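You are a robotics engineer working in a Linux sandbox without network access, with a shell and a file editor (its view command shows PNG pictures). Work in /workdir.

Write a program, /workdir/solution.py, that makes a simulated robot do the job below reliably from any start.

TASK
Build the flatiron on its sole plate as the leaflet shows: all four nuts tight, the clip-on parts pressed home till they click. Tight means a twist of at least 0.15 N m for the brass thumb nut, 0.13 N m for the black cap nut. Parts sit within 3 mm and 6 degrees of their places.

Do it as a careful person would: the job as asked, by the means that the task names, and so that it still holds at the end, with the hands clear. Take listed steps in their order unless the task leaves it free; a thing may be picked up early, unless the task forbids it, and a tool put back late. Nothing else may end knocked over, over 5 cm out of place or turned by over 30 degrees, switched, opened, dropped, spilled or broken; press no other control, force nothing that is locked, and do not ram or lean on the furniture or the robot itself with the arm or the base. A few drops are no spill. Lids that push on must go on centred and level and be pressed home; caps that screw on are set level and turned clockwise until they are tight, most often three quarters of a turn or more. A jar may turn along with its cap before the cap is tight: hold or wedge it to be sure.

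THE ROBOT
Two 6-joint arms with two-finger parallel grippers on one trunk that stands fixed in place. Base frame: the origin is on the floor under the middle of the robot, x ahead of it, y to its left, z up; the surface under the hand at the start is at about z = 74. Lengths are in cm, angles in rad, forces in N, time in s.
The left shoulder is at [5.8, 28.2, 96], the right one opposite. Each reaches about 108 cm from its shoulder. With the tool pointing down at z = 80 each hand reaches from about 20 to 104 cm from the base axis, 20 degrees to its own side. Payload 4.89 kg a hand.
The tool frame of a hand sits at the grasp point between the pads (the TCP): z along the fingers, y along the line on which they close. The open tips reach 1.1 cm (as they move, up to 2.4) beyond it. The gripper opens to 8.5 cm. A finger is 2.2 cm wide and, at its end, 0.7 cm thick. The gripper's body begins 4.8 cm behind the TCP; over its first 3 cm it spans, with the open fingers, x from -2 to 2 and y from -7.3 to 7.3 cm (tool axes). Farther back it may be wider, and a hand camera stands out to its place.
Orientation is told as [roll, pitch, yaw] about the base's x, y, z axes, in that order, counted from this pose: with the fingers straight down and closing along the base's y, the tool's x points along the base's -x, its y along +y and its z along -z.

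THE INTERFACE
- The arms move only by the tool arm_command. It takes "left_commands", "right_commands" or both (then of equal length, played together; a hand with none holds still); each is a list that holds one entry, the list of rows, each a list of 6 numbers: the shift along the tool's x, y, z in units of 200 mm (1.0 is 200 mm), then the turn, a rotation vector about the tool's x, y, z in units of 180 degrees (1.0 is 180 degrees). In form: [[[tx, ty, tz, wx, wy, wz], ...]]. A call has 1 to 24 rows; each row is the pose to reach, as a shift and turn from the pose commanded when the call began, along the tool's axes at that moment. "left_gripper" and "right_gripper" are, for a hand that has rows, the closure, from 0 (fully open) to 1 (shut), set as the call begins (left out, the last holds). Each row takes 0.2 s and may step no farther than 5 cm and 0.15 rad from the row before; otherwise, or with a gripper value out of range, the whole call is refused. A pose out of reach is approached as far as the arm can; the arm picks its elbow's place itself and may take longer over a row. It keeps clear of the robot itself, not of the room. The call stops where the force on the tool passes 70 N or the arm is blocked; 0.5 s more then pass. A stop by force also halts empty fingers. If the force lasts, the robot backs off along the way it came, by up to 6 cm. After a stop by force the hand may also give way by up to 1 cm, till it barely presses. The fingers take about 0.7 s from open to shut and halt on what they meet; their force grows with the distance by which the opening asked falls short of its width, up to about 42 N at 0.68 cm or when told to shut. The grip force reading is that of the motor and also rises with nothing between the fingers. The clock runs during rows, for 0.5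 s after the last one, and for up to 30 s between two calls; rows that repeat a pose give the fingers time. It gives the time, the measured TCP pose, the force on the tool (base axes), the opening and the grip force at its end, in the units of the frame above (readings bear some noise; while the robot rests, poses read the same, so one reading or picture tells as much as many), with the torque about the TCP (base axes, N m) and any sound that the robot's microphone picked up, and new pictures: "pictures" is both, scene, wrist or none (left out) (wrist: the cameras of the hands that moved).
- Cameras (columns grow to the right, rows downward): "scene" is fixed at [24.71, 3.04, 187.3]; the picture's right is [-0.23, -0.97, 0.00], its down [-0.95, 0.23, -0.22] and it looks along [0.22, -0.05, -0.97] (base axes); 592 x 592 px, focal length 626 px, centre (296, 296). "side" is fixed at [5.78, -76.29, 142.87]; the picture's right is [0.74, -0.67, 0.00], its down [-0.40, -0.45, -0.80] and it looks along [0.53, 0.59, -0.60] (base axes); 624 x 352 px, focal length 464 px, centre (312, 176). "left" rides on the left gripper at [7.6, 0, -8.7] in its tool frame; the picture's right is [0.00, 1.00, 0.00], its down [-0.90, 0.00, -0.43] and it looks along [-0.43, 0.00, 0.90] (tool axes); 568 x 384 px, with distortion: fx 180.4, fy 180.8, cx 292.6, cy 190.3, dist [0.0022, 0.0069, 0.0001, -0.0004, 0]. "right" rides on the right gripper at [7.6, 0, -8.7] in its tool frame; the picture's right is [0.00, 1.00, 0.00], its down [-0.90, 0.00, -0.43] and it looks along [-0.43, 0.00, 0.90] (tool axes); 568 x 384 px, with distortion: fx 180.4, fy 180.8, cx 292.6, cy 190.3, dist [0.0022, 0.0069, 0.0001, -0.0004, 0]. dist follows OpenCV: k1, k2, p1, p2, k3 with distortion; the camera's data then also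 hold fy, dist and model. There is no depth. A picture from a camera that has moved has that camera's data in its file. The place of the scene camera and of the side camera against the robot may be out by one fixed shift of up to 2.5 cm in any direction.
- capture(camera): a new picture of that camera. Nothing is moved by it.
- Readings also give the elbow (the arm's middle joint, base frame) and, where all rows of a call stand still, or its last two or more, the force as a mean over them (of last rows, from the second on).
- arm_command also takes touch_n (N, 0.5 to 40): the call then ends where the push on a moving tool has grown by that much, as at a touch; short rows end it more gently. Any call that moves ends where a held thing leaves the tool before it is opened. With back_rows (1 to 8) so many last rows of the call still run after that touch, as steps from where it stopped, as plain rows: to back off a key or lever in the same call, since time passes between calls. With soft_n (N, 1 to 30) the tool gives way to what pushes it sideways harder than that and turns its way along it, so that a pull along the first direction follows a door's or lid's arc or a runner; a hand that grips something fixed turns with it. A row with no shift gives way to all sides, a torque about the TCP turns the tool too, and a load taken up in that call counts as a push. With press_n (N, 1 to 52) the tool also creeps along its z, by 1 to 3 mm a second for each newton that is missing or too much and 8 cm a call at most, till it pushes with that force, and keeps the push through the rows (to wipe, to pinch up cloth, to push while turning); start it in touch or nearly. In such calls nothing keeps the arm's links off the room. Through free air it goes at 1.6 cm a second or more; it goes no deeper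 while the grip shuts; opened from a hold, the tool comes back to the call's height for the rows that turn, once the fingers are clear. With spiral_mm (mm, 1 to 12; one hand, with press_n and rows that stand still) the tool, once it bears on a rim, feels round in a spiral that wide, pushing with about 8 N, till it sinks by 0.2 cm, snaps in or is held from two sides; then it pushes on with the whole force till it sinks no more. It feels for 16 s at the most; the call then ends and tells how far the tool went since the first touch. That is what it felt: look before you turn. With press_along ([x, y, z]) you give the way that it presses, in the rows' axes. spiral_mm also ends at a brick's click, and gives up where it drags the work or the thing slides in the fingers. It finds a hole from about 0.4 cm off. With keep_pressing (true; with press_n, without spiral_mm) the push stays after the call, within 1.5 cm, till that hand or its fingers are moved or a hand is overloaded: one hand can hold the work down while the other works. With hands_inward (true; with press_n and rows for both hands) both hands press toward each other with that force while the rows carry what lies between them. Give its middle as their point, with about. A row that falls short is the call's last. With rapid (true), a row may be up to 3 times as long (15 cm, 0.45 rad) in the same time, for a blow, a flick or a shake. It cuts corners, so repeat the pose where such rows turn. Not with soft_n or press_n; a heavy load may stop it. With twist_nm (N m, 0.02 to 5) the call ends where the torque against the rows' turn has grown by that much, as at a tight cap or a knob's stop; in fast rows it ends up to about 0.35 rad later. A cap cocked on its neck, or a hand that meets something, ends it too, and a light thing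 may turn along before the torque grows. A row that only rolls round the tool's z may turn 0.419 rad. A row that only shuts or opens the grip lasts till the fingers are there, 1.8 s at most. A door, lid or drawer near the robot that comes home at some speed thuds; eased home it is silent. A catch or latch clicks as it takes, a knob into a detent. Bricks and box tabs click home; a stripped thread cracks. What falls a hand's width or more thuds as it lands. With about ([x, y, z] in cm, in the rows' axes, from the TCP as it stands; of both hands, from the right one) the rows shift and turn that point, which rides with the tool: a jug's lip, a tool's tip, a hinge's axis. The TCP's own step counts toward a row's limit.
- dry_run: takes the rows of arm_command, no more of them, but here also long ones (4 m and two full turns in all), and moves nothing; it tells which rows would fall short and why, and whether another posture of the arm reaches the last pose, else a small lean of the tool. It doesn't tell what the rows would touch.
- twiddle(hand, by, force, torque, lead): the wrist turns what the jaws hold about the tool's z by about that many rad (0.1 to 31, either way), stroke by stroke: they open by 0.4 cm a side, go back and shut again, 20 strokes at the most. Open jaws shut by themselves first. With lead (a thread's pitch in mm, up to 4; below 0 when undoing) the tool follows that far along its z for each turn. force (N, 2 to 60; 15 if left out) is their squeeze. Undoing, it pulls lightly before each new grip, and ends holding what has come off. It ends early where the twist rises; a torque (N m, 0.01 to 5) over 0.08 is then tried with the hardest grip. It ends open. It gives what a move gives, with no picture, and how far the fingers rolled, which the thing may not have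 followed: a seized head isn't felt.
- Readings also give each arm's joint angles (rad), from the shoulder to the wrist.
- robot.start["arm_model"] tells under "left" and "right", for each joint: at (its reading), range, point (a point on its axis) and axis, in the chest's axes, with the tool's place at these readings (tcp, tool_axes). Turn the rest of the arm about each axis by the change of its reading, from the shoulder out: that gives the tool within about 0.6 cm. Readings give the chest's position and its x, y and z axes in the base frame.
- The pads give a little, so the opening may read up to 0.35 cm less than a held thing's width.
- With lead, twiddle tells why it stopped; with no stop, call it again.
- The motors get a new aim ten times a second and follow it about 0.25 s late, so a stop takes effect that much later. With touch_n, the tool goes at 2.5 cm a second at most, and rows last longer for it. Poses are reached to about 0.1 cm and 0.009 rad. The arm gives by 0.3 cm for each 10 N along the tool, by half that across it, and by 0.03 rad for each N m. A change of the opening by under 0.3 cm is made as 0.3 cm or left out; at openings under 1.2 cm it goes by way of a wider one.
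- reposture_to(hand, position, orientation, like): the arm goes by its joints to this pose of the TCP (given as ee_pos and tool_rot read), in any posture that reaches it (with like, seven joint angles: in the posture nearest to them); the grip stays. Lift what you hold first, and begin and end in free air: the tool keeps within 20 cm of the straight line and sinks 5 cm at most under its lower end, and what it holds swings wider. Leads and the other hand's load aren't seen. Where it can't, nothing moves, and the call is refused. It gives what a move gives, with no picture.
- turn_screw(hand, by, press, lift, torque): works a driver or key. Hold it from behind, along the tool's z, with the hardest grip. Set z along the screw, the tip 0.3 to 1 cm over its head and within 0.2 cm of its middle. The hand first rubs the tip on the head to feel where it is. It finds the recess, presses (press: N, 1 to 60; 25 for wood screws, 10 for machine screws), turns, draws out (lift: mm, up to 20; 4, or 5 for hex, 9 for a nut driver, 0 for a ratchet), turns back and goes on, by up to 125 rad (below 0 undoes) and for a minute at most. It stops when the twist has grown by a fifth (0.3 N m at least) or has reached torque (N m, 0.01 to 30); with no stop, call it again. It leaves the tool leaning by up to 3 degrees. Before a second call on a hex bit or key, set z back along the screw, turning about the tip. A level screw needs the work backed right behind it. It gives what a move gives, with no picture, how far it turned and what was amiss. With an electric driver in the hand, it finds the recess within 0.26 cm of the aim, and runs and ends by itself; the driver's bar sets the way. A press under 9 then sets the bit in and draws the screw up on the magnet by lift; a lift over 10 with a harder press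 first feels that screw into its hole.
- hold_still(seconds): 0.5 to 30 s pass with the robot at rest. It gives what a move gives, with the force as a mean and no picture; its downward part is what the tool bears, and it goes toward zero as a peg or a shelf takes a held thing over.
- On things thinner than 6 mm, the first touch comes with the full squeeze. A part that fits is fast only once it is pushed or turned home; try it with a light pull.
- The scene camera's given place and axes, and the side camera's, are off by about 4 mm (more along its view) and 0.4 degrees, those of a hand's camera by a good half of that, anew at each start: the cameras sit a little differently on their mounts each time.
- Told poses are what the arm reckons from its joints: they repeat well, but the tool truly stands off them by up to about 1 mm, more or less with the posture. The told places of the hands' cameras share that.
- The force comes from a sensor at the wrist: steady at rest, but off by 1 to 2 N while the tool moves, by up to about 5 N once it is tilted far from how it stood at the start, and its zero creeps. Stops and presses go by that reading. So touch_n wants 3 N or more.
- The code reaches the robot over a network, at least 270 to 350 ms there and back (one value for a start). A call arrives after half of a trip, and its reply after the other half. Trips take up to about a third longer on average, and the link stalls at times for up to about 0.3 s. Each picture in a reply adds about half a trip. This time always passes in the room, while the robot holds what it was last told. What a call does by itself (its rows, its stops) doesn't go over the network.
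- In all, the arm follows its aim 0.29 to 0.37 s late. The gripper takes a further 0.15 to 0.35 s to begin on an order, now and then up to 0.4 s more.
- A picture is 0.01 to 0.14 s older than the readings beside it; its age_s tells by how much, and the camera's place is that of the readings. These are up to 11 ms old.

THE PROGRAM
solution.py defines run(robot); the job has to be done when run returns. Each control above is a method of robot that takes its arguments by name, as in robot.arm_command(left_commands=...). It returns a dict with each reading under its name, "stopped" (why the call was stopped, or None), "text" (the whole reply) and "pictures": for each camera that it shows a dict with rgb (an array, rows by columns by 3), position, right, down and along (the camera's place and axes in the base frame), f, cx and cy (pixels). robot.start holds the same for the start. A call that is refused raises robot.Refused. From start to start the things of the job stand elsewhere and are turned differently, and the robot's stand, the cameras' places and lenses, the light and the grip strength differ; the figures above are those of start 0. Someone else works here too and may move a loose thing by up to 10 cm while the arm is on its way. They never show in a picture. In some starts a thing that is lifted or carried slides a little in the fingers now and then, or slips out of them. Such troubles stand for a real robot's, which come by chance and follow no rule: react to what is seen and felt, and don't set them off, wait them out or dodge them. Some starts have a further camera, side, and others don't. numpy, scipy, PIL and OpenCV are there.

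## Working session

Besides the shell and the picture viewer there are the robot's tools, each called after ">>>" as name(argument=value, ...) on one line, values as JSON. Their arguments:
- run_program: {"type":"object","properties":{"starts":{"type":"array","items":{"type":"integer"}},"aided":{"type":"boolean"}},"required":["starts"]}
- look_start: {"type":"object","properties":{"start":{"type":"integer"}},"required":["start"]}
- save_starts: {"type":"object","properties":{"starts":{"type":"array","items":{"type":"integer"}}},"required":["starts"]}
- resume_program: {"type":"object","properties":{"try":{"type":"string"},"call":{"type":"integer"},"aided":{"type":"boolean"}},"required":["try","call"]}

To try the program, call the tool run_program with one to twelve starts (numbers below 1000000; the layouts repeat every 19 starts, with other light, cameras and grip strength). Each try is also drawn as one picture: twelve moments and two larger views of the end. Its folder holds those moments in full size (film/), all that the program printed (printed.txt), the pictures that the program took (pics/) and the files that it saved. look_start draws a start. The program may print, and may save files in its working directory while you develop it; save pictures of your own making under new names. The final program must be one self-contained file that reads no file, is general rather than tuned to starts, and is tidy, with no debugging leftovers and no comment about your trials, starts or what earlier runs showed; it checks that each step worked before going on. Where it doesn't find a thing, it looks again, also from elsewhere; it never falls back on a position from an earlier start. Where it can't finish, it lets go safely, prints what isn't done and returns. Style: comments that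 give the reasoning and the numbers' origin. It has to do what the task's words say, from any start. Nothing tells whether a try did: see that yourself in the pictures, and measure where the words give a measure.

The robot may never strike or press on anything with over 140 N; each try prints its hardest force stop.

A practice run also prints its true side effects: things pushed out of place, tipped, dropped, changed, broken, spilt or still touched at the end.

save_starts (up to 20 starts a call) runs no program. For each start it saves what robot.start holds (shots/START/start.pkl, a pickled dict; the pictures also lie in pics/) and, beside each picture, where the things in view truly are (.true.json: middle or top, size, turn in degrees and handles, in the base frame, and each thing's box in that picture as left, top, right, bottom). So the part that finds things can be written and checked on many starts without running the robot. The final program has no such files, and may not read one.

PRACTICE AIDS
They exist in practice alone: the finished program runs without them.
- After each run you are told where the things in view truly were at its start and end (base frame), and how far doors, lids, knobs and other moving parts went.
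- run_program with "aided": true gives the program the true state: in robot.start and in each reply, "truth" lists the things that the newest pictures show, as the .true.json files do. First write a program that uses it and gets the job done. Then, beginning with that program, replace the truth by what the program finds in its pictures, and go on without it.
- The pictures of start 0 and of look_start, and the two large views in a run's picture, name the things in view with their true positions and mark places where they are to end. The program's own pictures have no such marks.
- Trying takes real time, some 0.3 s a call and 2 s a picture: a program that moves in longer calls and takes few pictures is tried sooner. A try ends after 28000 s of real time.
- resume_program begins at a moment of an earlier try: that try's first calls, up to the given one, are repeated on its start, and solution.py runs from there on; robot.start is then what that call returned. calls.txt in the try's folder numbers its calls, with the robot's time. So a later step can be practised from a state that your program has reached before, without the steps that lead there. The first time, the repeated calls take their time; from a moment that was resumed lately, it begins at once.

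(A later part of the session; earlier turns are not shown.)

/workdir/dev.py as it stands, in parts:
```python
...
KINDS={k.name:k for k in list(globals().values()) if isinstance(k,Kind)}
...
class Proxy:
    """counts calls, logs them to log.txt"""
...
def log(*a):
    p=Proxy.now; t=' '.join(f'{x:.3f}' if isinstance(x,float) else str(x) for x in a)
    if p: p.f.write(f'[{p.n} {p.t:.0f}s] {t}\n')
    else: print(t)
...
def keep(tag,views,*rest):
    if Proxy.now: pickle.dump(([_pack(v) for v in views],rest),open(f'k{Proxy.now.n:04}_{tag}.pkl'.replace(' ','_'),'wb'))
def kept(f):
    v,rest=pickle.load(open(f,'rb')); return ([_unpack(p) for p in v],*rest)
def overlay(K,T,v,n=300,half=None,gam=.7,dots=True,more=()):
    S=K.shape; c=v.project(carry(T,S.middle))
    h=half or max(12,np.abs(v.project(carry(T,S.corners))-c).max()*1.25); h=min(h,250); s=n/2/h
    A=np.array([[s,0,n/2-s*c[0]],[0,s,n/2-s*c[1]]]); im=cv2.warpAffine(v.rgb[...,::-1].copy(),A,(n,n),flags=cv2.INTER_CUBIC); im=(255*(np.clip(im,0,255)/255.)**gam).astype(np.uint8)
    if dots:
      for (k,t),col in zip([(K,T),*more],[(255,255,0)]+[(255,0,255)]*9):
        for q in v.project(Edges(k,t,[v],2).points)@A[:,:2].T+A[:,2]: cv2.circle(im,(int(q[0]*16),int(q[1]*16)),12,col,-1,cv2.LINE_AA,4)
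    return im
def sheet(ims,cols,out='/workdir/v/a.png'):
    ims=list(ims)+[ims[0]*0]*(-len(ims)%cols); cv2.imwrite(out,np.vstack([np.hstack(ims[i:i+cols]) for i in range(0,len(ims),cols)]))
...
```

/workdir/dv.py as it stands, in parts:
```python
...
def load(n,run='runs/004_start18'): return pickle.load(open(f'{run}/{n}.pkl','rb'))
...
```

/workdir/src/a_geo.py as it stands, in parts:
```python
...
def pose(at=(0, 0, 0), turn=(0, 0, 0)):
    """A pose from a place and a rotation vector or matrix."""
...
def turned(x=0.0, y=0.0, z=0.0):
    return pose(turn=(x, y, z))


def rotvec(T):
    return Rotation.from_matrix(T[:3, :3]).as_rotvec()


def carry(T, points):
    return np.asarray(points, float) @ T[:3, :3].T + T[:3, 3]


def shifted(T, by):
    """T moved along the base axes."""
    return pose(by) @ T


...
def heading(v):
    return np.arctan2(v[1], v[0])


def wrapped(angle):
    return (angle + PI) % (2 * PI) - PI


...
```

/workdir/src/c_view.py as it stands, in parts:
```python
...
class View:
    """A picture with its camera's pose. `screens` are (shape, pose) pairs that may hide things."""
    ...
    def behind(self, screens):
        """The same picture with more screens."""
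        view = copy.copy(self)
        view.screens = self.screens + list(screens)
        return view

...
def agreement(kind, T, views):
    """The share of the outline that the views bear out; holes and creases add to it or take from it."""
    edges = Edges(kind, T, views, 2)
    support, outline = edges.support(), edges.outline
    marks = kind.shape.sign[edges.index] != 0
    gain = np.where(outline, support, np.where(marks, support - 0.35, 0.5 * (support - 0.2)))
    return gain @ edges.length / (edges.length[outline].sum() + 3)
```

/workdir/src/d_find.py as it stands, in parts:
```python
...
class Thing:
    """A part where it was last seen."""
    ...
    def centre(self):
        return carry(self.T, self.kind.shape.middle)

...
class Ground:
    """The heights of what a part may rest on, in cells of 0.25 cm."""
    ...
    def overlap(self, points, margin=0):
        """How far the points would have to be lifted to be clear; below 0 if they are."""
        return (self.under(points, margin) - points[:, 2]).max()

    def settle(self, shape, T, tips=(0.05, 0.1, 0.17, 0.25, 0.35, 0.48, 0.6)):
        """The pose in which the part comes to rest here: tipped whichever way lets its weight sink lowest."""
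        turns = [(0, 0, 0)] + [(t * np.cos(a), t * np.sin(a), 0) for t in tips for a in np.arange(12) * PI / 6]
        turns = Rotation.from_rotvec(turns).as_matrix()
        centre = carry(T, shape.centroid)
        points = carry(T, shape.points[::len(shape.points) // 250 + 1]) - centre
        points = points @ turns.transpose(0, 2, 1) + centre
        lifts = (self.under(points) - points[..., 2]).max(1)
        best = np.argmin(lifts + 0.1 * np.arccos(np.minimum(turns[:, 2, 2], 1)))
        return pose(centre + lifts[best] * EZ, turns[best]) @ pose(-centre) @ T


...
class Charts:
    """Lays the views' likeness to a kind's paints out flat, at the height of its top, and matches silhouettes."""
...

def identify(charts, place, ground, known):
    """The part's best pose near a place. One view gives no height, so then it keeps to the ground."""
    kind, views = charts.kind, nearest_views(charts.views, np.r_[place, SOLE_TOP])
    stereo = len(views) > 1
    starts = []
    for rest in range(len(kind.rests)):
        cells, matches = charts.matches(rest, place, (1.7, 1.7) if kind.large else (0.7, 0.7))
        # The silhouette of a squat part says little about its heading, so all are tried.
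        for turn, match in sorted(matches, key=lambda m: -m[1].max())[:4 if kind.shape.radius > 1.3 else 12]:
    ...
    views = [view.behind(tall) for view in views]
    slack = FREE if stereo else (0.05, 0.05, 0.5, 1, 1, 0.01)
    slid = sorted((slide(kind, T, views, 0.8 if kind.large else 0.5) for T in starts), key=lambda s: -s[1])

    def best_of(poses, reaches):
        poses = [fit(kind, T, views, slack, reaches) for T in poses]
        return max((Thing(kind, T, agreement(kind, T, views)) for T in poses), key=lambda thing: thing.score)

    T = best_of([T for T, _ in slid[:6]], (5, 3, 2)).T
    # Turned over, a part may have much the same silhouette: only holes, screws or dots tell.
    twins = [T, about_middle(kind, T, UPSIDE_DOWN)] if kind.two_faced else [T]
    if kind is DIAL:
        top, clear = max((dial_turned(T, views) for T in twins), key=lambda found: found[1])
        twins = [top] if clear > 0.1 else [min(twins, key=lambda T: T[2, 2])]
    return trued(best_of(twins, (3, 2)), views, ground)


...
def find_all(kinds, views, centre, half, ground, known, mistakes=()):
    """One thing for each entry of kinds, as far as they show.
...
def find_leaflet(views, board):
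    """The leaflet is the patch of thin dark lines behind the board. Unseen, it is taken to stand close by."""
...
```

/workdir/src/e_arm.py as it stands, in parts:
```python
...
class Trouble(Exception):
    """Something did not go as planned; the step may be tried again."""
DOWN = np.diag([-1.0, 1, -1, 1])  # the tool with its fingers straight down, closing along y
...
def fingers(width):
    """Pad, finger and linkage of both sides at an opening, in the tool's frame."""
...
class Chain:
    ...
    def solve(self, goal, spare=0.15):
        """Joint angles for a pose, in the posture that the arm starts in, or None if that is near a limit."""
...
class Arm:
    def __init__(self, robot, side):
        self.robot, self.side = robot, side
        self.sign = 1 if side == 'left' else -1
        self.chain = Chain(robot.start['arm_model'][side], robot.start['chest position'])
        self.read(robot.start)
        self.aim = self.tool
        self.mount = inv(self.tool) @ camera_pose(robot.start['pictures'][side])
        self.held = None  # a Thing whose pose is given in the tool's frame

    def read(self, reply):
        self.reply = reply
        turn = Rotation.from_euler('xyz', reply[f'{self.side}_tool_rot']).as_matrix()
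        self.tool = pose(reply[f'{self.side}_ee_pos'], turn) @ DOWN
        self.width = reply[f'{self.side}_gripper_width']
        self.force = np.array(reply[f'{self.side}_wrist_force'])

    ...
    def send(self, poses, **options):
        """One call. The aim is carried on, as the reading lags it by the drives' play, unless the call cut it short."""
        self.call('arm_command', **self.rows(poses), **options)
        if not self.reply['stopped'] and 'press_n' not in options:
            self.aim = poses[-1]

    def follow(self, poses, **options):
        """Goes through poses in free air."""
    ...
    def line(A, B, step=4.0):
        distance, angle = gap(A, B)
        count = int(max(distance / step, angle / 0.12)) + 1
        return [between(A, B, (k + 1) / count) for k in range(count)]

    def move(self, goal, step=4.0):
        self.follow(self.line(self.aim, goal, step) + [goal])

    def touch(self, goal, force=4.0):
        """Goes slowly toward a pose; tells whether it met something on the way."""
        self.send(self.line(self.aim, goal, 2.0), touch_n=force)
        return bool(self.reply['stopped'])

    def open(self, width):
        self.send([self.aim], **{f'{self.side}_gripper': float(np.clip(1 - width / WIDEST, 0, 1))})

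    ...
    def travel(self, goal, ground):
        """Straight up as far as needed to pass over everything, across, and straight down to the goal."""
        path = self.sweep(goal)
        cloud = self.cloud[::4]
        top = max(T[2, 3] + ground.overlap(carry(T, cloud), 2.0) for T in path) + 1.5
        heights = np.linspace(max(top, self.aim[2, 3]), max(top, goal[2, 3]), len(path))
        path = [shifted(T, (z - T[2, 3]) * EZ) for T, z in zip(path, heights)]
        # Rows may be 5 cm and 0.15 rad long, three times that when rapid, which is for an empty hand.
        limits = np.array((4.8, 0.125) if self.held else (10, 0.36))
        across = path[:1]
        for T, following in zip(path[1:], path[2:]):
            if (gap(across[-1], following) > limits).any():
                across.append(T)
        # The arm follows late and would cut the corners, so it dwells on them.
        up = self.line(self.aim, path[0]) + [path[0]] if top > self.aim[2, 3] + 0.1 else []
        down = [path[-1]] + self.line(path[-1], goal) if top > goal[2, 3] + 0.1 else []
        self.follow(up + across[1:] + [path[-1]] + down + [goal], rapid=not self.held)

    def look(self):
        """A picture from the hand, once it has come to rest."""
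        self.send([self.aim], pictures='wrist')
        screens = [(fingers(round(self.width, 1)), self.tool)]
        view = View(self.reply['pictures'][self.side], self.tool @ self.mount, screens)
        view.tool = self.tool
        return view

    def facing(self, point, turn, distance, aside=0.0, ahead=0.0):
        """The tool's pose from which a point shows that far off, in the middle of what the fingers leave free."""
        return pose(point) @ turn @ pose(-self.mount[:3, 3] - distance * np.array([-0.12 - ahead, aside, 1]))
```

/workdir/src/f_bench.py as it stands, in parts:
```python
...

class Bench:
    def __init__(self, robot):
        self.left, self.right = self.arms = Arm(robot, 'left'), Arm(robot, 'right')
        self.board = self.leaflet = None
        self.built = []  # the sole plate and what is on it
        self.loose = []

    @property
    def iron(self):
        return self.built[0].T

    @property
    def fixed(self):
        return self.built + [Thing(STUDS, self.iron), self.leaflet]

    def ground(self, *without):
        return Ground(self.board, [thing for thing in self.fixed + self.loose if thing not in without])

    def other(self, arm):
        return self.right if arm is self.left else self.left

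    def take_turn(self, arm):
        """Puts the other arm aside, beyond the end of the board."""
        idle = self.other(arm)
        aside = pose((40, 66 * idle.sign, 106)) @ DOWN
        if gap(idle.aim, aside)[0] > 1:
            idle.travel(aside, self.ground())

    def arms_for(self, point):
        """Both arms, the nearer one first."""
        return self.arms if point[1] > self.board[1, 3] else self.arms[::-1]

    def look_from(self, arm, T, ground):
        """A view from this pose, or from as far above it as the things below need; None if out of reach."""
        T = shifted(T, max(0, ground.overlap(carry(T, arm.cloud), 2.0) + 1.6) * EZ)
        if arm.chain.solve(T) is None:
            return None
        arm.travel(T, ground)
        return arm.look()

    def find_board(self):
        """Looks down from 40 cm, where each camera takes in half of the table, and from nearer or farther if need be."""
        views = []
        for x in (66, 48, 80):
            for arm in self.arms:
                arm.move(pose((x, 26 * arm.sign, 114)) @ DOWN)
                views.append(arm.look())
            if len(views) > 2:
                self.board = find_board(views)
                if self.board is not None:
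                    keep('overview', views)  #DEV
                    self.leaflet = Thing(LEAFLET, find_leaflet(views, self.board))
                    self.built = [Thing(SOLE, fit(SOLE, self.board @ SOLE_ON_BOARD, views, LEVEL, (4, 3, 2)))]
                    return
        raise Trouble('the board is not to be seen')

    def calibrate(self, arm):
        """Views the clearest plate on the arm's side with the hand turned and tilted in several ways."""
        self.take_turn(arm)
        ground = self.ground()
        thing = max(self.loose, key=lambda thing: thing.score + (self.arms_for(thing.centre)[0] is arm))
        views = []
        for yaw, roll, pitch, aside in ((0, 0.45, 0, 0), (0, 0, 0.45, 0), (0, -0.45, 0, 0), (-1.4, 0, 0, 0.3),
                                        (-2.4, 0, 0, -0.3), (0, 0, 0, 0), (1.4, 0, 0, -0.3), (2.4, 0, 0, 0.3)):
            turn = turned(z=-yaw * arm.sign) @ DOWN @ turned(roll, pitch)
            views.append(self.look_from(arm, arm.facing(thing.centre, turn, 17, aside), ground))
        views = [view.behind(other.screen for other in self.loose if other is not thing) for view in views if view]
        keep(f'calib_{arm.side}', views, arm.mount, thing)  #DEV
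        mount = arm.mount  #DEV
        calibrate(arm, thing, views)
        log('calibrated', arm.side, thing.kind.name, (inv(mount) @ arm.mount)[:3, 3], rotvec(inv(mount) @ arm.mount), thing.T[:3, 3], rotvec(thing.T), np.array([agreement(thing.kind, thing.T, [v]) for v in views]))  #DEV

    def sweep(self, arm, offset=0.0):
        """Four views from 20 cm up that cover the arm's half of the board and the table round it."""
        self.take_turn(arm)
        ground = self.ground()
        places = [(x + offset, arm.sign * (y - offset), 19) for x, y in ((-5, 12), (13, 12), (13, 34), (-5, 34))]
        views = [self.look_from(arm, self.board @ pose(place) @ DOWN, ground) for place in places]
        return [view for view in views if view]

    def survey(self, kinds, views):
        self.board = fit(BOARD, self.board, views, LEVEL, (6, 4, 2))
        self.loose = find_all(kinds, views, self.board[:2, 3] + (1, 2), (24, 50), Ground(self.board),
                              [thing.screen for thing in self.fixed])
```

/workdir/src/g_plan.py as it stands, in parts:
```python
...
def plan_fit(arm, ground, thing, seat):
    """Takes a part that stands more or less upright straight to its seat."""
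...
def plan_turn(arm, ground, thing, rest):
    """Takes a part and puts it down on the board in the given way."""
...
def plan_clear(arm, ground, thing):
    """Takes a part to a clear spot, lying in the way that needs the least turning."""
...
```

```bash
cd /workdir && python - <<'E'
s=open('src/f_bench.py').read()
a=s.index('class Bench:')
s=s[:a]+'''class Bench:
    def __init__(self, robot):
        self.left, self.right = self.arms = Arm(robot, 'left'), Arm(robot, 'right')
        self.board = self.leaflet = None
        self.built = []  # the sole plate and what is on it
        self.loose = []
        self.mistakes = []  # things that a close look did not bear out
        self.surveys = 0

    @property
    def iron(self):
        return self.built[0].T

    @property
    def fixed(self):
        return self.built + [Thing(STUDS, self.iron), self.leaflet]

    def ground(self, *without):
        return Ground(self.board, [thing for thing in self.fixed + self.loose if thing not in without])

    def other(self, arm):
        return self.right if arm is self.left else self.left

    def park(self, arm):
        """Puts an arm aside, beyond the end of the board."""
        aside = pose((40, 66 * arm.sign, 106)) @ DOWN
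        if gap(arm.aim, aside)[0] > 1:
            arm.travel(aside, self.ground())

    def take_turn(self, arm):
        self.park(self.other(arm))

    def arms_for(self, point):
        """Both arms, the nearer one first."""
        return self.arms if point[1] > self.board[1, 3] else self.arms[::-1]

    def look_from(self, arm, poses):
        """Views from those poses that are in reach, or from as far above them as the things below need."""
        ground, views = self.ground(), []
        for T in poses:
            T = shifted(T, max(0, ground.headroom(carry(T, arm.cloud))) * EZ)
            if arm.chain.solve(T) is not None:
                arm.travel(T, ground)
                views.append(arm.look())
        return views

    def find_board(self):
        """Looks down from 40 cm, where each camera takes in half of the table, and from farther out if need be."""
        views = []
        for x in (66, 48, 80):
            for arm in self.arms:
                T = pose((x, 26 * arm.sign, 114)) @ DOWN
                arm.move(T) if self.board is None else arm.travel(T, self.ground())
                views.append(arm.look())
            board = find_board(views) if len(views) > 2 else None
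            if board is not None:
                keep('overview', views)  #DEV
                self.built = self.built or [Thing(SOLE, board @ SOLE_ON_BOARD)]
                self.shift_iron(board @ SOLE_ON_BOARD @ inv(self.iron))
                self.board, self.leaflet = board, Thing(LEAFLET, find_leaflet(views, board))
                return
        raise Trouble('the board is not to be seen')

    def shift_iron(self, by):
        for thing in self.built:
            thing.T = by @ thing.T

    def sweep(self, arm):
        """Four views from 20 cm up that cover the arm's half of the board and the table round it.

        Each survey takes them from other places, so that what was hidden or in shadow shows.
        """
        self.take_turn(arm)
        offset = (0, -3, 3)[self.surveys % 3]
        places = [(x + offset, arm.sign * (y - offset), 19) for x, y in ((-5, 12), (13, 12), (13, 34), (-5, 34))]
        return self.look_from(arm, [self.board @ pose(place) @ DOWN for place in places])

    def find_loose(self, kinds, views):
        self.board = fit(BOARD, self.board, views, LEVEL, (6, 4, 2))
        self.shift_iron(self.board @ SOLE_ON_BOARD @ inv(self.iron))
        self.loose = find_all(kinds, views, self.board[:2, 3] + (1, 2), (24, 50), Ground(self.board, self.built),
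                              [thing.screen for thing in self.fixed], self.mistakes)
        keep('survey', views, self.board, self.iron, self.leaflet.T, self.loose)  #DEV
        log('survey', agreement(BOARD, self.board, views), self.board[:2, 3], [(t.kind.name, round(float(t.score), 2)) for t in self.loose])  #DEV

    def calibrate(self, arm):
        """Views the clearest plate on the arm's side with the hand turned and tilted in several ways."""
        self.take_turn(arm)
        plates = [thing for thing in self.loose if thing.kind in (INSULATOR, DECK, PRESSURE_PLATE)]
        if not plates:
            raise Trouble('no plate is to be seen')
        thing = max(plates, key=lambda thing: thing.score + (self.arms_for(thing.centre)[0] is arm))
        ways = ((0, 0.45, 0, 0), (0, 0, 0.45, 0), (0, -0.45, 0, 0), (-1.4, 0, 0, 0.3),
                (-2.4, 0, 0, -0.3), (0, 0, 0, 0), (1.4, 0, 0, -0.3), (2.4, 0, 0, 0.3))
        views = self.look_from(arm, [arm.facing(thing.centre, turned(z=-yaw * arm.sign) @ DOWN @ turned(roll, pitch),
                                                17, aside) for yaw, roll, pitch, aside in ways])
        views = [view.behind(other.screen for other in self.loose if other is not thing) for view in views]
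        keep(f'calib_{arm.side}', views, arm.mount, thing)  #DEV
        told = arm.mount
        calibrate(arm, thing, views)
        scores = [agreement(thing.kind, thing.T, [view]) for view in views]
        log('calibrated', arm.side, thing.kind.name, (inv(told) @ arm.mount)[:3, 3], rotvec(inv(told) @ arm.mount), np.array(scores))  #DEV
        if len(views) < 6 or sorted(scores)[1] < 0.5 * thing.score:
            arm.mount = told
            raise Trouble(f'the views of the {thing.kind.name} do not agree')
        arm.calibrated = True

    def survey(self, kinds):
        """Finds the board and the loose parts, and at first calibrates the cameras on the way."""
        self.find_board()
        views = {arm: self.sweep(arm) for arm in self.arms}
        self.surveys += 1
        if not all(arm.calibrated for arm in self.arms):
            self.find_loose([kind for kind in kinds if kind.large], sum(views.values(), []))
            for arm in self.arms[::-1]:
                if not arm.calibrated:
                    self.calibrate(arm)
                    for view in views[arm]:
                        view.camera = view.tool @ arm.mount
        self.find_loose(kinds, sum(views.values(), []))

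    def inspect(self, arm, thing):
        """Makes sure of a loose part and its pose from three close views, which take in both of its ends."""
        self.take_turn(arm)
        kind, T = thing.kind, thing.T
        axis = T[:3, 0] if kind.large else T[:3, 2] if abs(T[2, 2]) < 0.7 else EY
        turn = turned(z=wrapped(2 * heading(axis) - PI) / 2) @ DOWN
        views = self.look_from(arm, [arm.facing(thing.centre, turn, 16 if kind.large else 13, aside, ahead)
                                     for aside, ahead in ((0.65, 0), (0, 0.3), (-0.65, 0))])
        if len(views) < 2:
            raise Trouble(f'the {kind.name} is out of reach')
        ground = self.ground(thing)
        known = [other.screen for other in self.fixed + self.loose if other is not thing]
        found = identify(Charts(kind, views, self.board, known), thing.centre[:2], ground, known, [T])
        keep(f'inspect_{kind.name}', views, found, T)  #DEV
        log('inspect', kind.name, found.score, 'was', thing.score, 'moved', norm(found.centre - thing.centre), found.centre, 'tilt', np.degrees(np.arccos(found.T[2, 2].clip(-1, 1))))  #DEV
        if found.score < max(0.25, 0.5 * thing.score):
            self.mistakes.append(thing)
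            raise Trouble(f'the {kind.name} is not where it was')
        thing.T, thing.score = found.T, found.score

    def views_of(self, arm, point, turn):
        """Two views of a point on the iron, from either side, with the hand turned as it will work there."""
        return self.look_from(arm, [arm.facing(point, turn, 14, aside) for aside in (0.55, -0.55)])

    def measure(self, thing, views, slack=FLAT):
        """A part of the iron as the views show it; what was fitted after it may hide it."""
        later = self.built[self.built.index(thing) + 1:]
        views = [view.behind(other.screen for other in later) for view in views]
        T = fit(thing.kind, thing.T, views, slack, (5, 3, 2))
        return Thing(thing.kind, T, agreement(thing.kind, T, views))
'''
open('src/f_bench.py','w').write(s)

s=open('src/d_find.py').read()
s=s.replace("def identify(charts, place, ground, known):","def identify(charts, place, ground, known, guesses=()):")
s=s.replace("best_of([T for T, _ in slid[:6]], (5, 3, 2))","best_of([T for T, _ in slid[:6]] + list(guesses), (5, 3, 2))")
s=s.replace('''    def settle(self''','''    def headroom(self, points):
        """The lift that lets the points pass safely, also over a part 3.5 cm high that someone has moved."""
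        return max(self.overlap(points, 2.0) + 1.5, BOARD_TOP + 4.2 - points[:, 2].min())

    def settle(self''')
open('src/d_find.py','w').write(s)

s=open('src/e_arm.py').read()
s=s.replace("top = max(T[2, 3] + ground.overlap(carry(T, cloud), 2.0) for T in path) + 1.5","top = max(T[2, 3] + ground.headroom(carry(T, cloud)) for T in path)")
s=s.replace("        self.held = None  #","        self.calibrated = False\n        self.held = None  #")
s=s.replace('''        self.send(self.line(self.aim, goal, 2.0), touch_n=force)
''','''        self.send(self.line(self.aim, goal, max(step, gap(self.aim, goal)[0] / 23)), touch_n=force)
''').replace("def touch(self, goal, force=4.0):","def touch(self, goal, step=0.4, force=5.0):")
s=s.replace('''    def touch(self''','''    def settle(self, goal):
        """Goes to a pose nearby and makes up for the half millimetre of play in the drives."""
        self.move(goal, 1.0)
        for _ in range(2):
            if gap(self.tool, goal)[0] > 0.025:
                self.send([shifted(self.aim, goal[:3, 3] - self.tool[:3, 3])])

    def touch(self''')
s=s.replace('''        screens = [(fingers(round(self.width, 1)), self.tool)]
        view = View(self.reply['pictures'][self.side], self.tool @ self.mount, screens)
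        view.tool = self.tool
        return view
''','''        view = View(self.reply['pictures'][self.side], self.tool @ self.mount, [(fingers(round(self.width, 1)), self.tool)])
        view.tool = self.tool
        return view
''')
open('src/e_arm.py','w').write(s)
E
cat > src/h_task.py <<'E'


# ----------------------------------------------------------------------------
# The leaflet's steps
# ----------------------------------------------------------------------------

class Step:
    """A part, its seat on the iron, and the part that holds it in place and is therefore measured first."""

    def __init__(self, kind, seat, parent, press=0.0, twist=0.0):
        self.kind, self.seat, self.parent, self.press, self.twist = kind, pose(seat), parent, press, twist
        self.done = False


def leaflet_steps():
    return [
        Step(HEATER, (0, 0, 0), SOLE),
        Step(INSULATOR, (0, 0, 0.4), SOLE),
        Step(PRESSURE_PLATE, (0, 0, 0.8), SOLE),
        Step(BRASS_NUT, (STUD, 0, 1.4), SOLE, twist=0.15),
        Step(BRASS_NUT, (-STUD, 0, 1.4), SOLE, twist=0.15),
        Step(TERMINAL, (-6.6, 0, 1.4), PRESSURE_PLATE),
        Step(FUSE, (-2.0, -2.15, 1.84), PRESSURE_PLATE),
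        Step(THERMOSTAT, (0, 0, 1.4), PRESSURE_PLATE),
        Step(COVER, (0, 0, 0), SOLE),
        Step(DECK, (0, 0, 3.5), COVER),
        Step(CAP_NUT, (STUD, 0, 4.2), DECK, twist=0.13),
        Step(CAP_NUT, (-STUD, 0, 4.2), DECK, twist=0.13),
        Step(DIAL, (0, 0, 4.2), DECK),
        Step(HANDLE, (0, 0, 4.2), DECK),
        Step(LAMP, (6.5, 0, 9.65), HANDLE),
        Step(HEEL_REST, (-8.57, 0, 4.95), HANDLE),
        Step(CORD_GUARD, (-6.6, 0, 9.65), HANDLE),
    ]


class Job:
    def __init__(self, robot):
        self.bench = Bench(robot)
        self.steps = leaflet_steps()

    def parent(self, step):
        return next(thing for thing in self.bench.built if thing.kind is step.parent)

    def seat(self, step):
        parent_seat = next((other.seat for other in self.steps if other.kind is step.parent), np.eye(4))
        return self.parent(step).T @ inv(parent_seat) @ step.seat

    # -- taking and putting down

    def pick(self, arm, thing, station):
        bench, kind, grasp = self.bench, thing.kind, station.grasp
        bench.take_turn(arm)
        arm.open(station.opening)
        arm.travel(station.tool @ pose(-3.5 * EZ), bench.ground())
        view = arm.look()
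        seen = fit(kind, thing.T, [view], LEVEL, (4, 2))
        score = agreement(kind, seen, [view])
        keep(f'hover_{kind.name}', [view], Thing(kind, seen, score), thing.T)  #DEV
        log('hover', kind.name, score, (seen - thing.T)[:3, 3])  #DEV
        if score < 0.15 or gap(seen, thing.T)[0] > 0.4:
            raise Trouble(f'the {kind.name} has moved')
        if arm.touch(station.tool):
            raise Trouble(f'the fingers met something beside the {kind.name}')
        arm.open(max(grasp.width - 1.2, 0))
        if abs(arm.width - grasp.width + 0.15) > 0.45:
            arm.open(station.opening)
            raise Trouble(f'the fingers missed the {kind.name}')
        # The pads centre the part and line it up; only along them does it keep the place that was seen.
        miss = carry(inv(arm.tool) @ station.T, grasp.grip.middle) - carry(inv(grasp.T), grasp.grip.middle)
        arm.held = Thing(kind, shifted(inv(grasp.T), miss * (1, 0, 1)), thing.score)
        bench.loose.remove(thing)
        arm.follow([shifted(arm.aim, z * EZ) for z in (0.2, 0.5, 1, 2, 3, 4)])

    def check_held(self, arm):
        held = arm.held
        view = arm.look()
        T = arm.tool @ held.T
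        slack = (0.03, 0.15, 0.03, 0.3, 0.03, 0.3 if held.kind.large else 0.03)
        seen = fit(held.kind, T, [view], slack, (5, 3, 2), arm.tool[:3, :3])
        keep(f'held_{held.kind.name}', [view], Thing(held.kind, seen, agreement(held.kind, seen, [view])), T)  #DEV
        log('held', held.kind.name, agreement(held.kind, T, [view]), agreement(held.kind, seen, [view]), 'shift', carry(inv(arm.tool) @ seen, held.kind.shape.middle) - carry(held.T, held.kind.shape.middle), 'turn', rotvec(inv(arm.tool) @ seen @ inv(held.T)))  #DEV
        held.T = inv(arm.tool) @ seen

    def release(self, arm, opening):
        thing = Thing(arm.held.kind, arm.tool @ arm.held.T, arm.held.score)
        arm.open(opening)
        arm.held = None
        arm.follow([shifted(arm.aim, z * EZ) for z in (0.3, 1, 2, 3.5, 5)])
        return thing

    def put_down(self, arm, station):
        arm.travel(shifted(station.tool, 2 * EZ), self.bench.ground())
        arm.touch(station.tool, 0.15)
        self.bench.loose.append(self.release(arm, station.opening))

    def fetch(self, step):
        """Brings the step's part into a hand in a way that it can be fitted; gives that hand's plan."""
        bench = self.bench
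        for _ in range(4):
            thing = max((thing for thing in bench.loose if thing.kind is step.kind), key=lambda t: t.T[2, 2], default=None)
            if thing is None:
                raise Trouble(f'the {step.kind.name} is not to be seen')
            arm = bench.arms_for(thing.centre)[0]
            bench.inspect(arm, thing)
            ground = bench.ground(thing)
            plan = plan_fit(arm, ground, thing, self.seat(step))
            if plan:
                self.pick(arm, thing, plan.pick)
                return plan
            plan = plan_turn(arm, ground, thing, UPRIGHT) or plan_clear(arm, ground, thing)
            if not plan:
                raise Trouble(f'there is no way to take the {step.kind.name}')
            self.pick(arm, thing, plan.pick)
            self.check_held(arm)
            self.put_down(arm, plan.place)
            bench.loose[-1].T = plan.place.T
        raise Trouble(f'the {step.kind.name} does not stay upright')

    def line_up(self, step, plan):
        bench, arm, parent = self.bench, plan.arm, self.parent(step)
        twin = inv(self.seat(step)) @ plan.place.T
        self.check_held(arm)
        views = bench.views_of(arm, (parent.centre + self.seat(step)[:3, 3]) / 2, pose(turn=plan.place.tool[:3, :3]))
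        views = [view.behind([(arm.held.kind.shape, view.tool @ arm.held.T)]) for view in views]
        seen = bench.measure(parent, views)
        keep(f'parent_{parent.kind.name}', views, seen, parent.T)  #DEV
        log('parent', parent.kind.name, seen.score, seen.T[:3, 3], (seen.T - parent.T)[:3, 3], heading(seen.T[:, 0]))  #DEV
        parent.T = seen.T
        seat = self.seat(step) @ twin
        ground = bench.ground()
        lift = max(ground.overlap(carry(seat, step.kind.shape.cloud), 0.25), 0.6) + 0.8
        arm.travel(shifted(seat @ inv(arm.held.T), (lift + 0.5) * EZ), ground)
        self.check_held(arm)
        arm.settle(shifted(seat @ inv(arm.held.T), lift * EZ))
        return seat

    def lower(self, arm, seat):
        def above():
            return (arm.tool @ arm.held.T - seat)[:3, 3]
        arm.touch(shifted(arm.aim, (-0.15 - above()[2]) * EZ), 0.15)
        log('lowered', above(), arm.force)  #DEV
        return above()[2]
E
cat > solution.py <<'E'
import sys; sys.path.insert(0,'/workdir')
from dev import *
@guarded
def run(robot):
    j=Job(robot); b=j.bench
    b.survey([s.kind for s in j.steps]); checkpoint(j,'surveyed')
    for step in j.steps[:4]:
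        plan=j.fetch(step); arm=plan.arm
        seat=j.line_up(step,plan); checkpoint(j,'lined',plan,seat)
        h=j.lower(arm,seat); checkpoint(j,'lowered',plan,seat)
        if step.twist: break
        t=j.release(arm,plan.place.opening); t.T=seat; b.built.append(t); step.done=True
        views=b.views_of(arm,t.centre,pose(turn=plan.place.tool[:3,:3])); seen=b.measure(t,views,FREE); keep('placed_'+t.kind.name,views,seen,seat)
        log('placed',seen.score,(inv(seat)@seen.T)[:3,3],rotvec(inv(seat)@seen.T))
    r=robot.twiddle(hand=arm.side,by=6.28,lead=2.0,torque=.2); print(r['text'])
E
cat >> dev.py <<'E'
def checkpoint(job,tag,*rest):
    p=Proxy.now; arms=job.bench.arms; saved=[(a.robot,a.reply) for a in arms]
    for a in arms: a.robot=None; a.reply={k:v for k,v in a.reply.items() if k not in('pictures','truth')}
    pickle.dump((job,*rest),open(f'c{p.n:04}_{tag}.pkl'.replace(' ','_'),'wb'))
    for a,(r,q) in zip(arms,saved): a.robot=r; a.reply=q
def restore(robot,run,n):
    job,*rest=pickle.load(open(glob.glob(f'/workdir/runs/{run}/c{n:04}_*.pkl')[0],'rb')); robot.n=n
    for a in job.bench.arms: a.robot=robot
    for old,new in zip(job.steps,leaflet_steps()): done=old.done; old.__dict__.update(new.__dict__); old.done=done
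    return (job,*rest)
def _grip(n,i): return KINDS[n].grips[i]
copyreg.pickle(Grip,lambda g:next((_grip,(k.name,k.grips.index(g))) for k in KINDS.values() if g in k.grips))
E
cat > show.py <<'E'
"""show.py run pattern... : overlays of kept views"""
from dev import *
run=glob.glob(f'runs/{sys.argv[1]}*')[0]; n=int(os.environ.get('N',260)); ims=[]
fs=sorted({f for p in sys.argv[2:] for f in glob.glob(f'{run}/k*{p}*.pkl')})
for f in fs:
    views,t,T0=kept(f)[:3]
    for v in views[:int(os.environ.get('V',3))]:
        im=overlay(t.kind,t.T,v,n,half=float(os.environ.get('H',0)) or None,dots=not os.environ.get('RAW')); cv2.putText(im,os.path.basename(f)[1:-4][:24]+' %.2f'%t.score,(2,12),0,.4,(0,255,0),1); ims.append(im)
sheet(ims,min(len(ims),1560//n))
E
python -c "import dev"
```

```text
(no output)
```

>>> run_program(starts=[1], aided=true)

```text
start 1: the program ran to its end; ended at 371 s after 175 calls; force stops 0; side effects: none; picture: runs/014_start1/film.png
truly, at the start (base frame, cm): heating element middle [45.0, 26.3, 76.0], turned -90.0 degrees; insulating plate middle [55.5, 26.3, 76.0], turned -90.0 degrees; pressure plate middle [57.3, 15.3, 75.5], turned 54.0 degrees; steel cover middle [69.8, -27.4, 76.6], turned 92.0 degrees; handle deck middle [53.8, -32.4, 76.1], turned -90.0 degrees; brass thumb nut middle [48.3, -0.3, 75.4], turned 177.0 degrees; brass thumb nut middle [41.5, -4.0, 75.4], turned -115.0 degrees; thermal fuse middle [45.5, -0.5, 76.1], turned -90.0 degrees; terminal block middle [41.0, 10.9, 75.4], turned 161.0 degrees; thermostat middle [46.8, -16.3, 75.8], turned 177.0 degrees; black cap nut middle [70.0, 18.2, 75.7], turned 108.0 degrees; black cap nut middle [65.4, -10.4, 75.7], turned 93.0 degrees;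 heat dial middle [47.6, -7.0, 75.5], turned -16.0 degrees; iron handle middle [38.4, -34.4, 76.3], turned 87.0 degrees; heel rest middle [71.5, -11.1, 75.6], turned 169.0 degrees; cord guard middle [53.1, -16.8, 75.6], turned -77.0 degrees
truly, at the end (base frame, cm): heating element middle [57.5, -2.7, 75.8], turned -90.0 degrees; insulating plate middle [57.5, -2.7, 76.2], turned -91.0 degrees; pressure plate middle [57.5, -2.7, 77.0], turned -91.0 degrees; steel cover middle [69.8, -27.4, 76.6], turned 92.0 degrees; handle deck middle [53.8, -32.4, 76.1], turned -90.0 degrees; brass thumb nut middle [57.5, -7.1, 77.9], turned 128.0 degrees; brass thumb nut middle [41.5, -4.0, 75.4], turned -115.0 degrees; thermal fuse middle [45.5, -0.5, 76.1], turned -90.0 degrees; terminal block middle [41.0, 10.9, 75.4], turned -60.0 degrees; thermostat middle [46.8, -16.4, 75.8], turned 177.0 degrees; black cap nut middle [70.0, 18.2, 75.7], turned 108.0 degrees; black cap nut middle [65.4, -10.4, 75.7], turned 93.0 degrees; heat dial middle [47.6, -7.0, 75.5], turned -16.0 degrees; iron handle middle [38.4, -34.4, 76.3], turned 87.0 degrees; heel rest middle [71.5, -11.1, 75.6], turned 170.0 degrees; cord guard middle [53.3, -16.8, 75.6], turned -6.0 degrees
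t: 371.2
left_ee_pos: [57.48, -7.22, 80.28]
left_tool_rot: [-0.01, 0.024, -0.524]
left_wrist_force: [0.3, -0.8, 1.3]
left_mean force: [0.27, -0.71, 1.24]
left_torque: [0.13, 0.06, 0.0]
left_gripper_width: 3.25
left_grip_force: 0.0
left_joint angles: [0.569, 0.737, 0.0, 1.454, 2.168, 1.559, 0.045]
left_elbow: [29.7, 25.99, 127.51]
right_ee_pos: [39.97, -65.97, 106.05]
right_tool_rot: [0.002, 0.002, -0.004]
right_wrist_force: [-0.1, -1.1, -0.6]
right_mean force: [-0.21, -0.99, -0.72]
right_torque: [0.16, -0.02, 0.03]
right_gripper_width: 8.52
right_grip_force: 0.1
right_joint angles: [-0.942, -0.216, 0.0, 1.972, 1.754, 1.571, -0.941]
right_elbow: [1.21, -34.2, 137.5]
chest position: [-0.0, 0.01, 96.0]
chest axes: [[1.0, 0.0, 0.0], [0.0, 1.0, 0.0], [0.0, 0.0, 1.0]]
fingers rolled: 6.283
strokes: 4
```

```bash
cd /workdir && cut -c1-260 runs/014_start1/log.txt; cat runs/014_start1/printed.txt | head -30; ls runs/014_start1/*.pkl | grep /c0
```

```text
[26 44s] survey 0.422 [56.003 -3.736] [('heating element', 0.85), ('insulating plate', 0.95), ('pressure plate', 0.74), ('deck', 0.9), ('cover', 0.41), ('handle', 0.53)]
[43 80s] calibrated right deck [ 0.144 -0.139  0.327] [ 0.001 -0.001  0.002] [0.994 1.038 1.065 1.097 1.07  0.988 1.066 1.083]
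[62 112s] calibrated left insulating plate [-0.18   0.152 -0.257] [ 0.001  0.003 -0.002] [1.029 1.047 1.081 1.059 1.098 1.019 1.12  1.048]
[62 112s] survey 0.514 [56.026 -3.49 ] [('heating element', 0.94), ('insulating plate', 1.07), ('pressure plate', 0.81), ('deck', 0.95), ('cover', 0.42), ('handle', 0.54), ('brass nut', 0.96), ('brass nut', 0.95), ('terminal block', 0.77), ('fuse', 0.83), ('th
[69 139s] inspect heating element 0.888 was 0.939 moved 0.017 [45.044 26.287 76.02 ] tilt 0.000
      [70 141s] arm_command {'left_gripper': 0.12941176470588234} -> [50.67, 36.84, 83.11] w=7.45 F=[-0.1, -0.1, 0.6] M=[0.05, -0.04, 0.01] 
[72 144s] hover heating element 0.836 [-0.012 -0.004  0.   ]
      [73 147s] arm_command {'touch_n': 5.0} -> [45.06, 28.65, 77.5] w=7.45 F=[0.3, -0.1, 0.7] M=[0.01, 0.03, 0.0] 
      [74 149s] arm_command {'left_gripper': 0.43529411764705883} -> [45.07, 28.65, 77.52] w=6.0 F=[0.3, 0.0, 0.9] M=[-0.04, -0.02, 0.01] 
[76 152s] held heating element 0.557 0.590 shift [-0.025 -0.013 -0.005] turn [-0.003 -0.004  0.   ]
[80 161s] parent sole plate 0.865 [57.505 -2.904 75.655] [ 0.028 -0.263  0.085] -1.573
[82 165s] held heating element 0.618 0.710 shift [-0.031 -0.004  0.02 ] turn [0.002 0.003 0.001]
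      [86 172s] arm_command {'touch_n': 5.0} -> [57.52, -0.58, 79.93] w=6.0 F=[0.1, -0.1, 1.1] M=[-0.03, -0.01, -0.02] stopped in row 16 (left hand): the force on the tool changed by as much as was asked; the commanded pose now lies on the row's line, as far a
[86 172s] lowered [-0.017 -0.096  2.558] [ 0.1 -0.1  1.1]
      [87 174s] arm_command {'left_gripper': 0.12941176470588234} -> [57.52, -0.58, 79.93] w=7.48 F=[0.3, 0.2, 1.1] M=[-0.02, 0.03, -0.03] 
[92 183s] placed -0.036 [-0.048 -0.021  0.129] [-0.024  0.003  0.001]
[98 193s] inspect insulating plate 1.041 was 1.069 moved 0.035 [55.544 26.275 76.032] tilt 0.000
      [99 195s] arm_command {'left_gripper': 0.12941176470588234} -> [61.06, 36.91, 83.19] w=7.48 F=[0.4, -0.4, 1.0] M=[0.06, 0.05, -0.02] 
[101 198s] hover insulating plate 1.039 [-0.013  0.007  0.   ]
      [102 201s] arm_command {'touch_n': 5.0} -> [55.41, 28.71, 77.59] w=7.48 F=[0.1, -0.2, 0.5] M=[0.05, 0.04, 0.0] 
      [103 203s] arm_command {'left_gripper': 0.43529411764705883} -> [55.41, 28.71, 77.62] w=6.0 F=[0.3, -0.2, 1.0] M=[0.07, 0.06, -0.01] 
[105 206s] held insulating plate 0.811 0.853 shift [ 0.002  0.002 -0.005] turn [-0.004 -0.004 -0.004]
[109 216s] parent sole plate 0.523 [57.498 -2.886 75.571] [-0.007  0.018 -0.084] -1.571
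[111 220s] held insulating plate 0.358 0.408 shift [ 0.053 -0.002 -0.023] turn [-0.003  0.018 -0.   ]
      [115 227s] arm_command {'touch_n': 5.0} -> [57.58, -0.48, 80.6] w=6.0 F=[0.1, -0.3, 2.0] M=[-0.02, 0.01, 0.02] stopped in row 14 (left hand): the force on the tool changed by as much as was asked; the commanded pose now lies on the row's line, as far alo
[115 227s] lowered [ 0.074 -0.003  2.903] [ 0.1 -0.3  2. ]
      [116 229s] arm_command {'left_gripper': 0.12941176470588234} -> [57.57, -0.48, 80.6] w=7.48 F=[0.2, -0.6, 1.0] M=[0.11, 0.04, 0.01] 
[121 238s] placed -0.078 [-0.552 -0.005  0.234] [ 0.02  -0.051  0.009]
[127 247s] inspect pressure plate 0.761 was 0.808 moved 0.030 [57.36  15.214 75.527] tilt 0.000
      [128 249s] arm_command {'left_gripper': 0.12941176470588234} -> [68.21, 20.4, 82.61] w=7.48 F=[0.3, -0.7, 1.0] M=[0.1, 0.04, -0.01] 
[130 252s] hover pressure plate 0.790 [-0.018  0.008  0.   ]
      [131 255s] arm_command {'touch_n': 5.0} -> [55.97, 13.27, 76.97] w=7.48 F=[0.4, -0.4, 1.4] M=[0.08, 0.07, 0.0] 
      [132 257s] arm_command {'left_gripper': 0.43529411764705883} -> [55.96, 13.28, 76.97] w=6.0 F=[0.4, 1.1, 2.5] M=[0.06, 0.25, -0.05] 
[134 260s] held pressure plate 0.669 0.771 shift [-0.013  0.017 -0.007] turn [ 0.017  0.004 -0.005]
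[139 275s] parent sole plate 0.483 [57.485 -2.875 75.539] [-0.013  0.011 -0.032] -1.573
[141 278s] held pressure plate 0.360 0.377 shift [ 0.082  0.007 -0.066] turn [ 0.016 -0.     0.004]
      [145 286s] arm_command {'touch_n': 5.0} -> [57.47, -0.57, 81.18] w=6.0 F=[0.3, -0.8, -0.5] M=[0.05, 0.01, 0.03] stopped in row 13 (left hand): the force on the tool changed by as much as was asked; the commanded pose now lies on the row's line, as far al
[145 286s] lowered [ 0.05  -0.016  2.888] [ 0.3 -0.8 -0.5]
      [146 288s] arm_command {'left_gripper': 0.12941176470588234} -> [57.47, -0.56, 81.19] w=7.45 F=[0.2, -0.6, 1.2] M=[0.09, 0.04, 0.01] 
[151 296s] placed 0.008 [-0.095  0.109  0.249] [-0.013 -0.016  0.015]
[157 306s] inspect brass nut 1.008 was 0.953 moved 0.049 [48.324 -0.34  75.521] tilt 0.000
      [158 309s] arm_command {'left_gripper': 0.5811764705882353} -> [54.32, 8.28, 80.54] w=3.55 F=[0.4, -0.5, 1.1] M=[0.07, 0.06, -0.01] 
[160 312s] hover brass nut 1.096 [-0.009  0.001 -0.   ]
      [161 315s] arm_command {'touch_n': 5.0} -> [48.28, -0.35, 77.72] w=3.55 F=[0.5, -1.0, 1.6] M=[0.19, 0.06, -0.02] 
      [162 317s] arm_command {'left_gripper': 0.8870588235294118} -> [48.29, -0.35, 77.73] w=2.16 F=[0.5, -0.8, 1.6] M=[0.16, 0.07, -0.02] 
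[164 320s] held brass nut 1.066 1.177 shift [ 0.025 -0.003  0.006] turn [ 0.003  0.003 -0.   ]
[168 328s] parent sole plate 0.723 [57.515 -2.811 75.64 ] [0.03  0.064 0.101] -1.573
[170 332s] held brass nut 1.136 1.159 shift [-0.014  0.005  0.002] turn [-0.006 -0.02  -0.   ]
      [174 342s] arm_command {'touch_n': 5.0} -> [57.49, -7.25, 80.29] w=2.12 F=[0.2, -0.7, 1.8] M=[0.12, 0.01, -0.01] stopped in row 24 (left hand): the force on the tool changed by as much as was asked; the commanded pose now lies on the row's line, as far a
[174 342s] lowered [-0.025 -0.017  0.483] [ 0.2 -0.7  1.8]
      [175 371s] twiddle {'hand': 'left', 'by': 6.28, 'lead': 2.0, 'torque': 0.2} -> [57.48, -7.22, 80.28] w=3.25 F=[0.3, -0.8, 1.3] M=[0.13, 0.06, 0.0] fingers rolled: 6.283 | strokes: 4
t: 371.2
left_ee_pos: [57.48, -7.22, 80.28]
left_tool_rot: [-0.01, 0.024, -0.524]
left_wrist_force: [0.3, -0.8, 1.3]
left_mean force: [0.27, -0.71, 1.24]
left_torque: [0.13, 0.06, 0.0]
left_gripper_width: 3.25
left_grip_force: 0.0
left_joint angles: [0.569, 0.737, 0.0, 1.454, 2.168, 1.559, 0.045]
left_elbow: [29.7, 25.99, 127.51]
right_ee_pos: [39.97, -65.97, 106.05]
right_tool_rot: [0.002, 0.002, -0.004]
right_wrist_force: [-0.1, -1.1, -0.6]
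right_mean force: [-0.21, -0.99, -0.72]
right_torque: [0.16, -0.02, 0.03]
right_gripper_width: 8.52
right_grip_force: 0.1
right_joint angles: [-0.942, -0.216, 0.0, 1.972, 1.754, 1.571, -0.941]
right_elbow: [1.21, -34.2, 137.5]
chest position: [-0.0, 0.01, 96.0]
chest axes: [[1.0, 0.0, 0.0], [0.0, 1.0, 0.0], [0.0, 0.0, 1.0]]
fingers rolled: 6.283
strokes: 4
runs/014_start1/c0062_surveyed.pkl
runs/014_start1/c0085_lined.pkl
runs/014_start1/c0086_lowered.pkl
runs/014_start1/c0114_lined.pkl
runs/014_start1/c0115_lowered.pkl
runs/014_start1/c0144_lined.pkl
runs/014_start1/c0145_lowered.pkl
runs/014_start1/c0173_lined.pkl
runs/014_start1/c0174_lowered.pkl
```

```bash
cd /workdir && RAW=1 N=500 V=2 python show.py 014 placed && cp v/a.png v/b.png && N=380 python show.py 014 held
```

```text
(no output)
```

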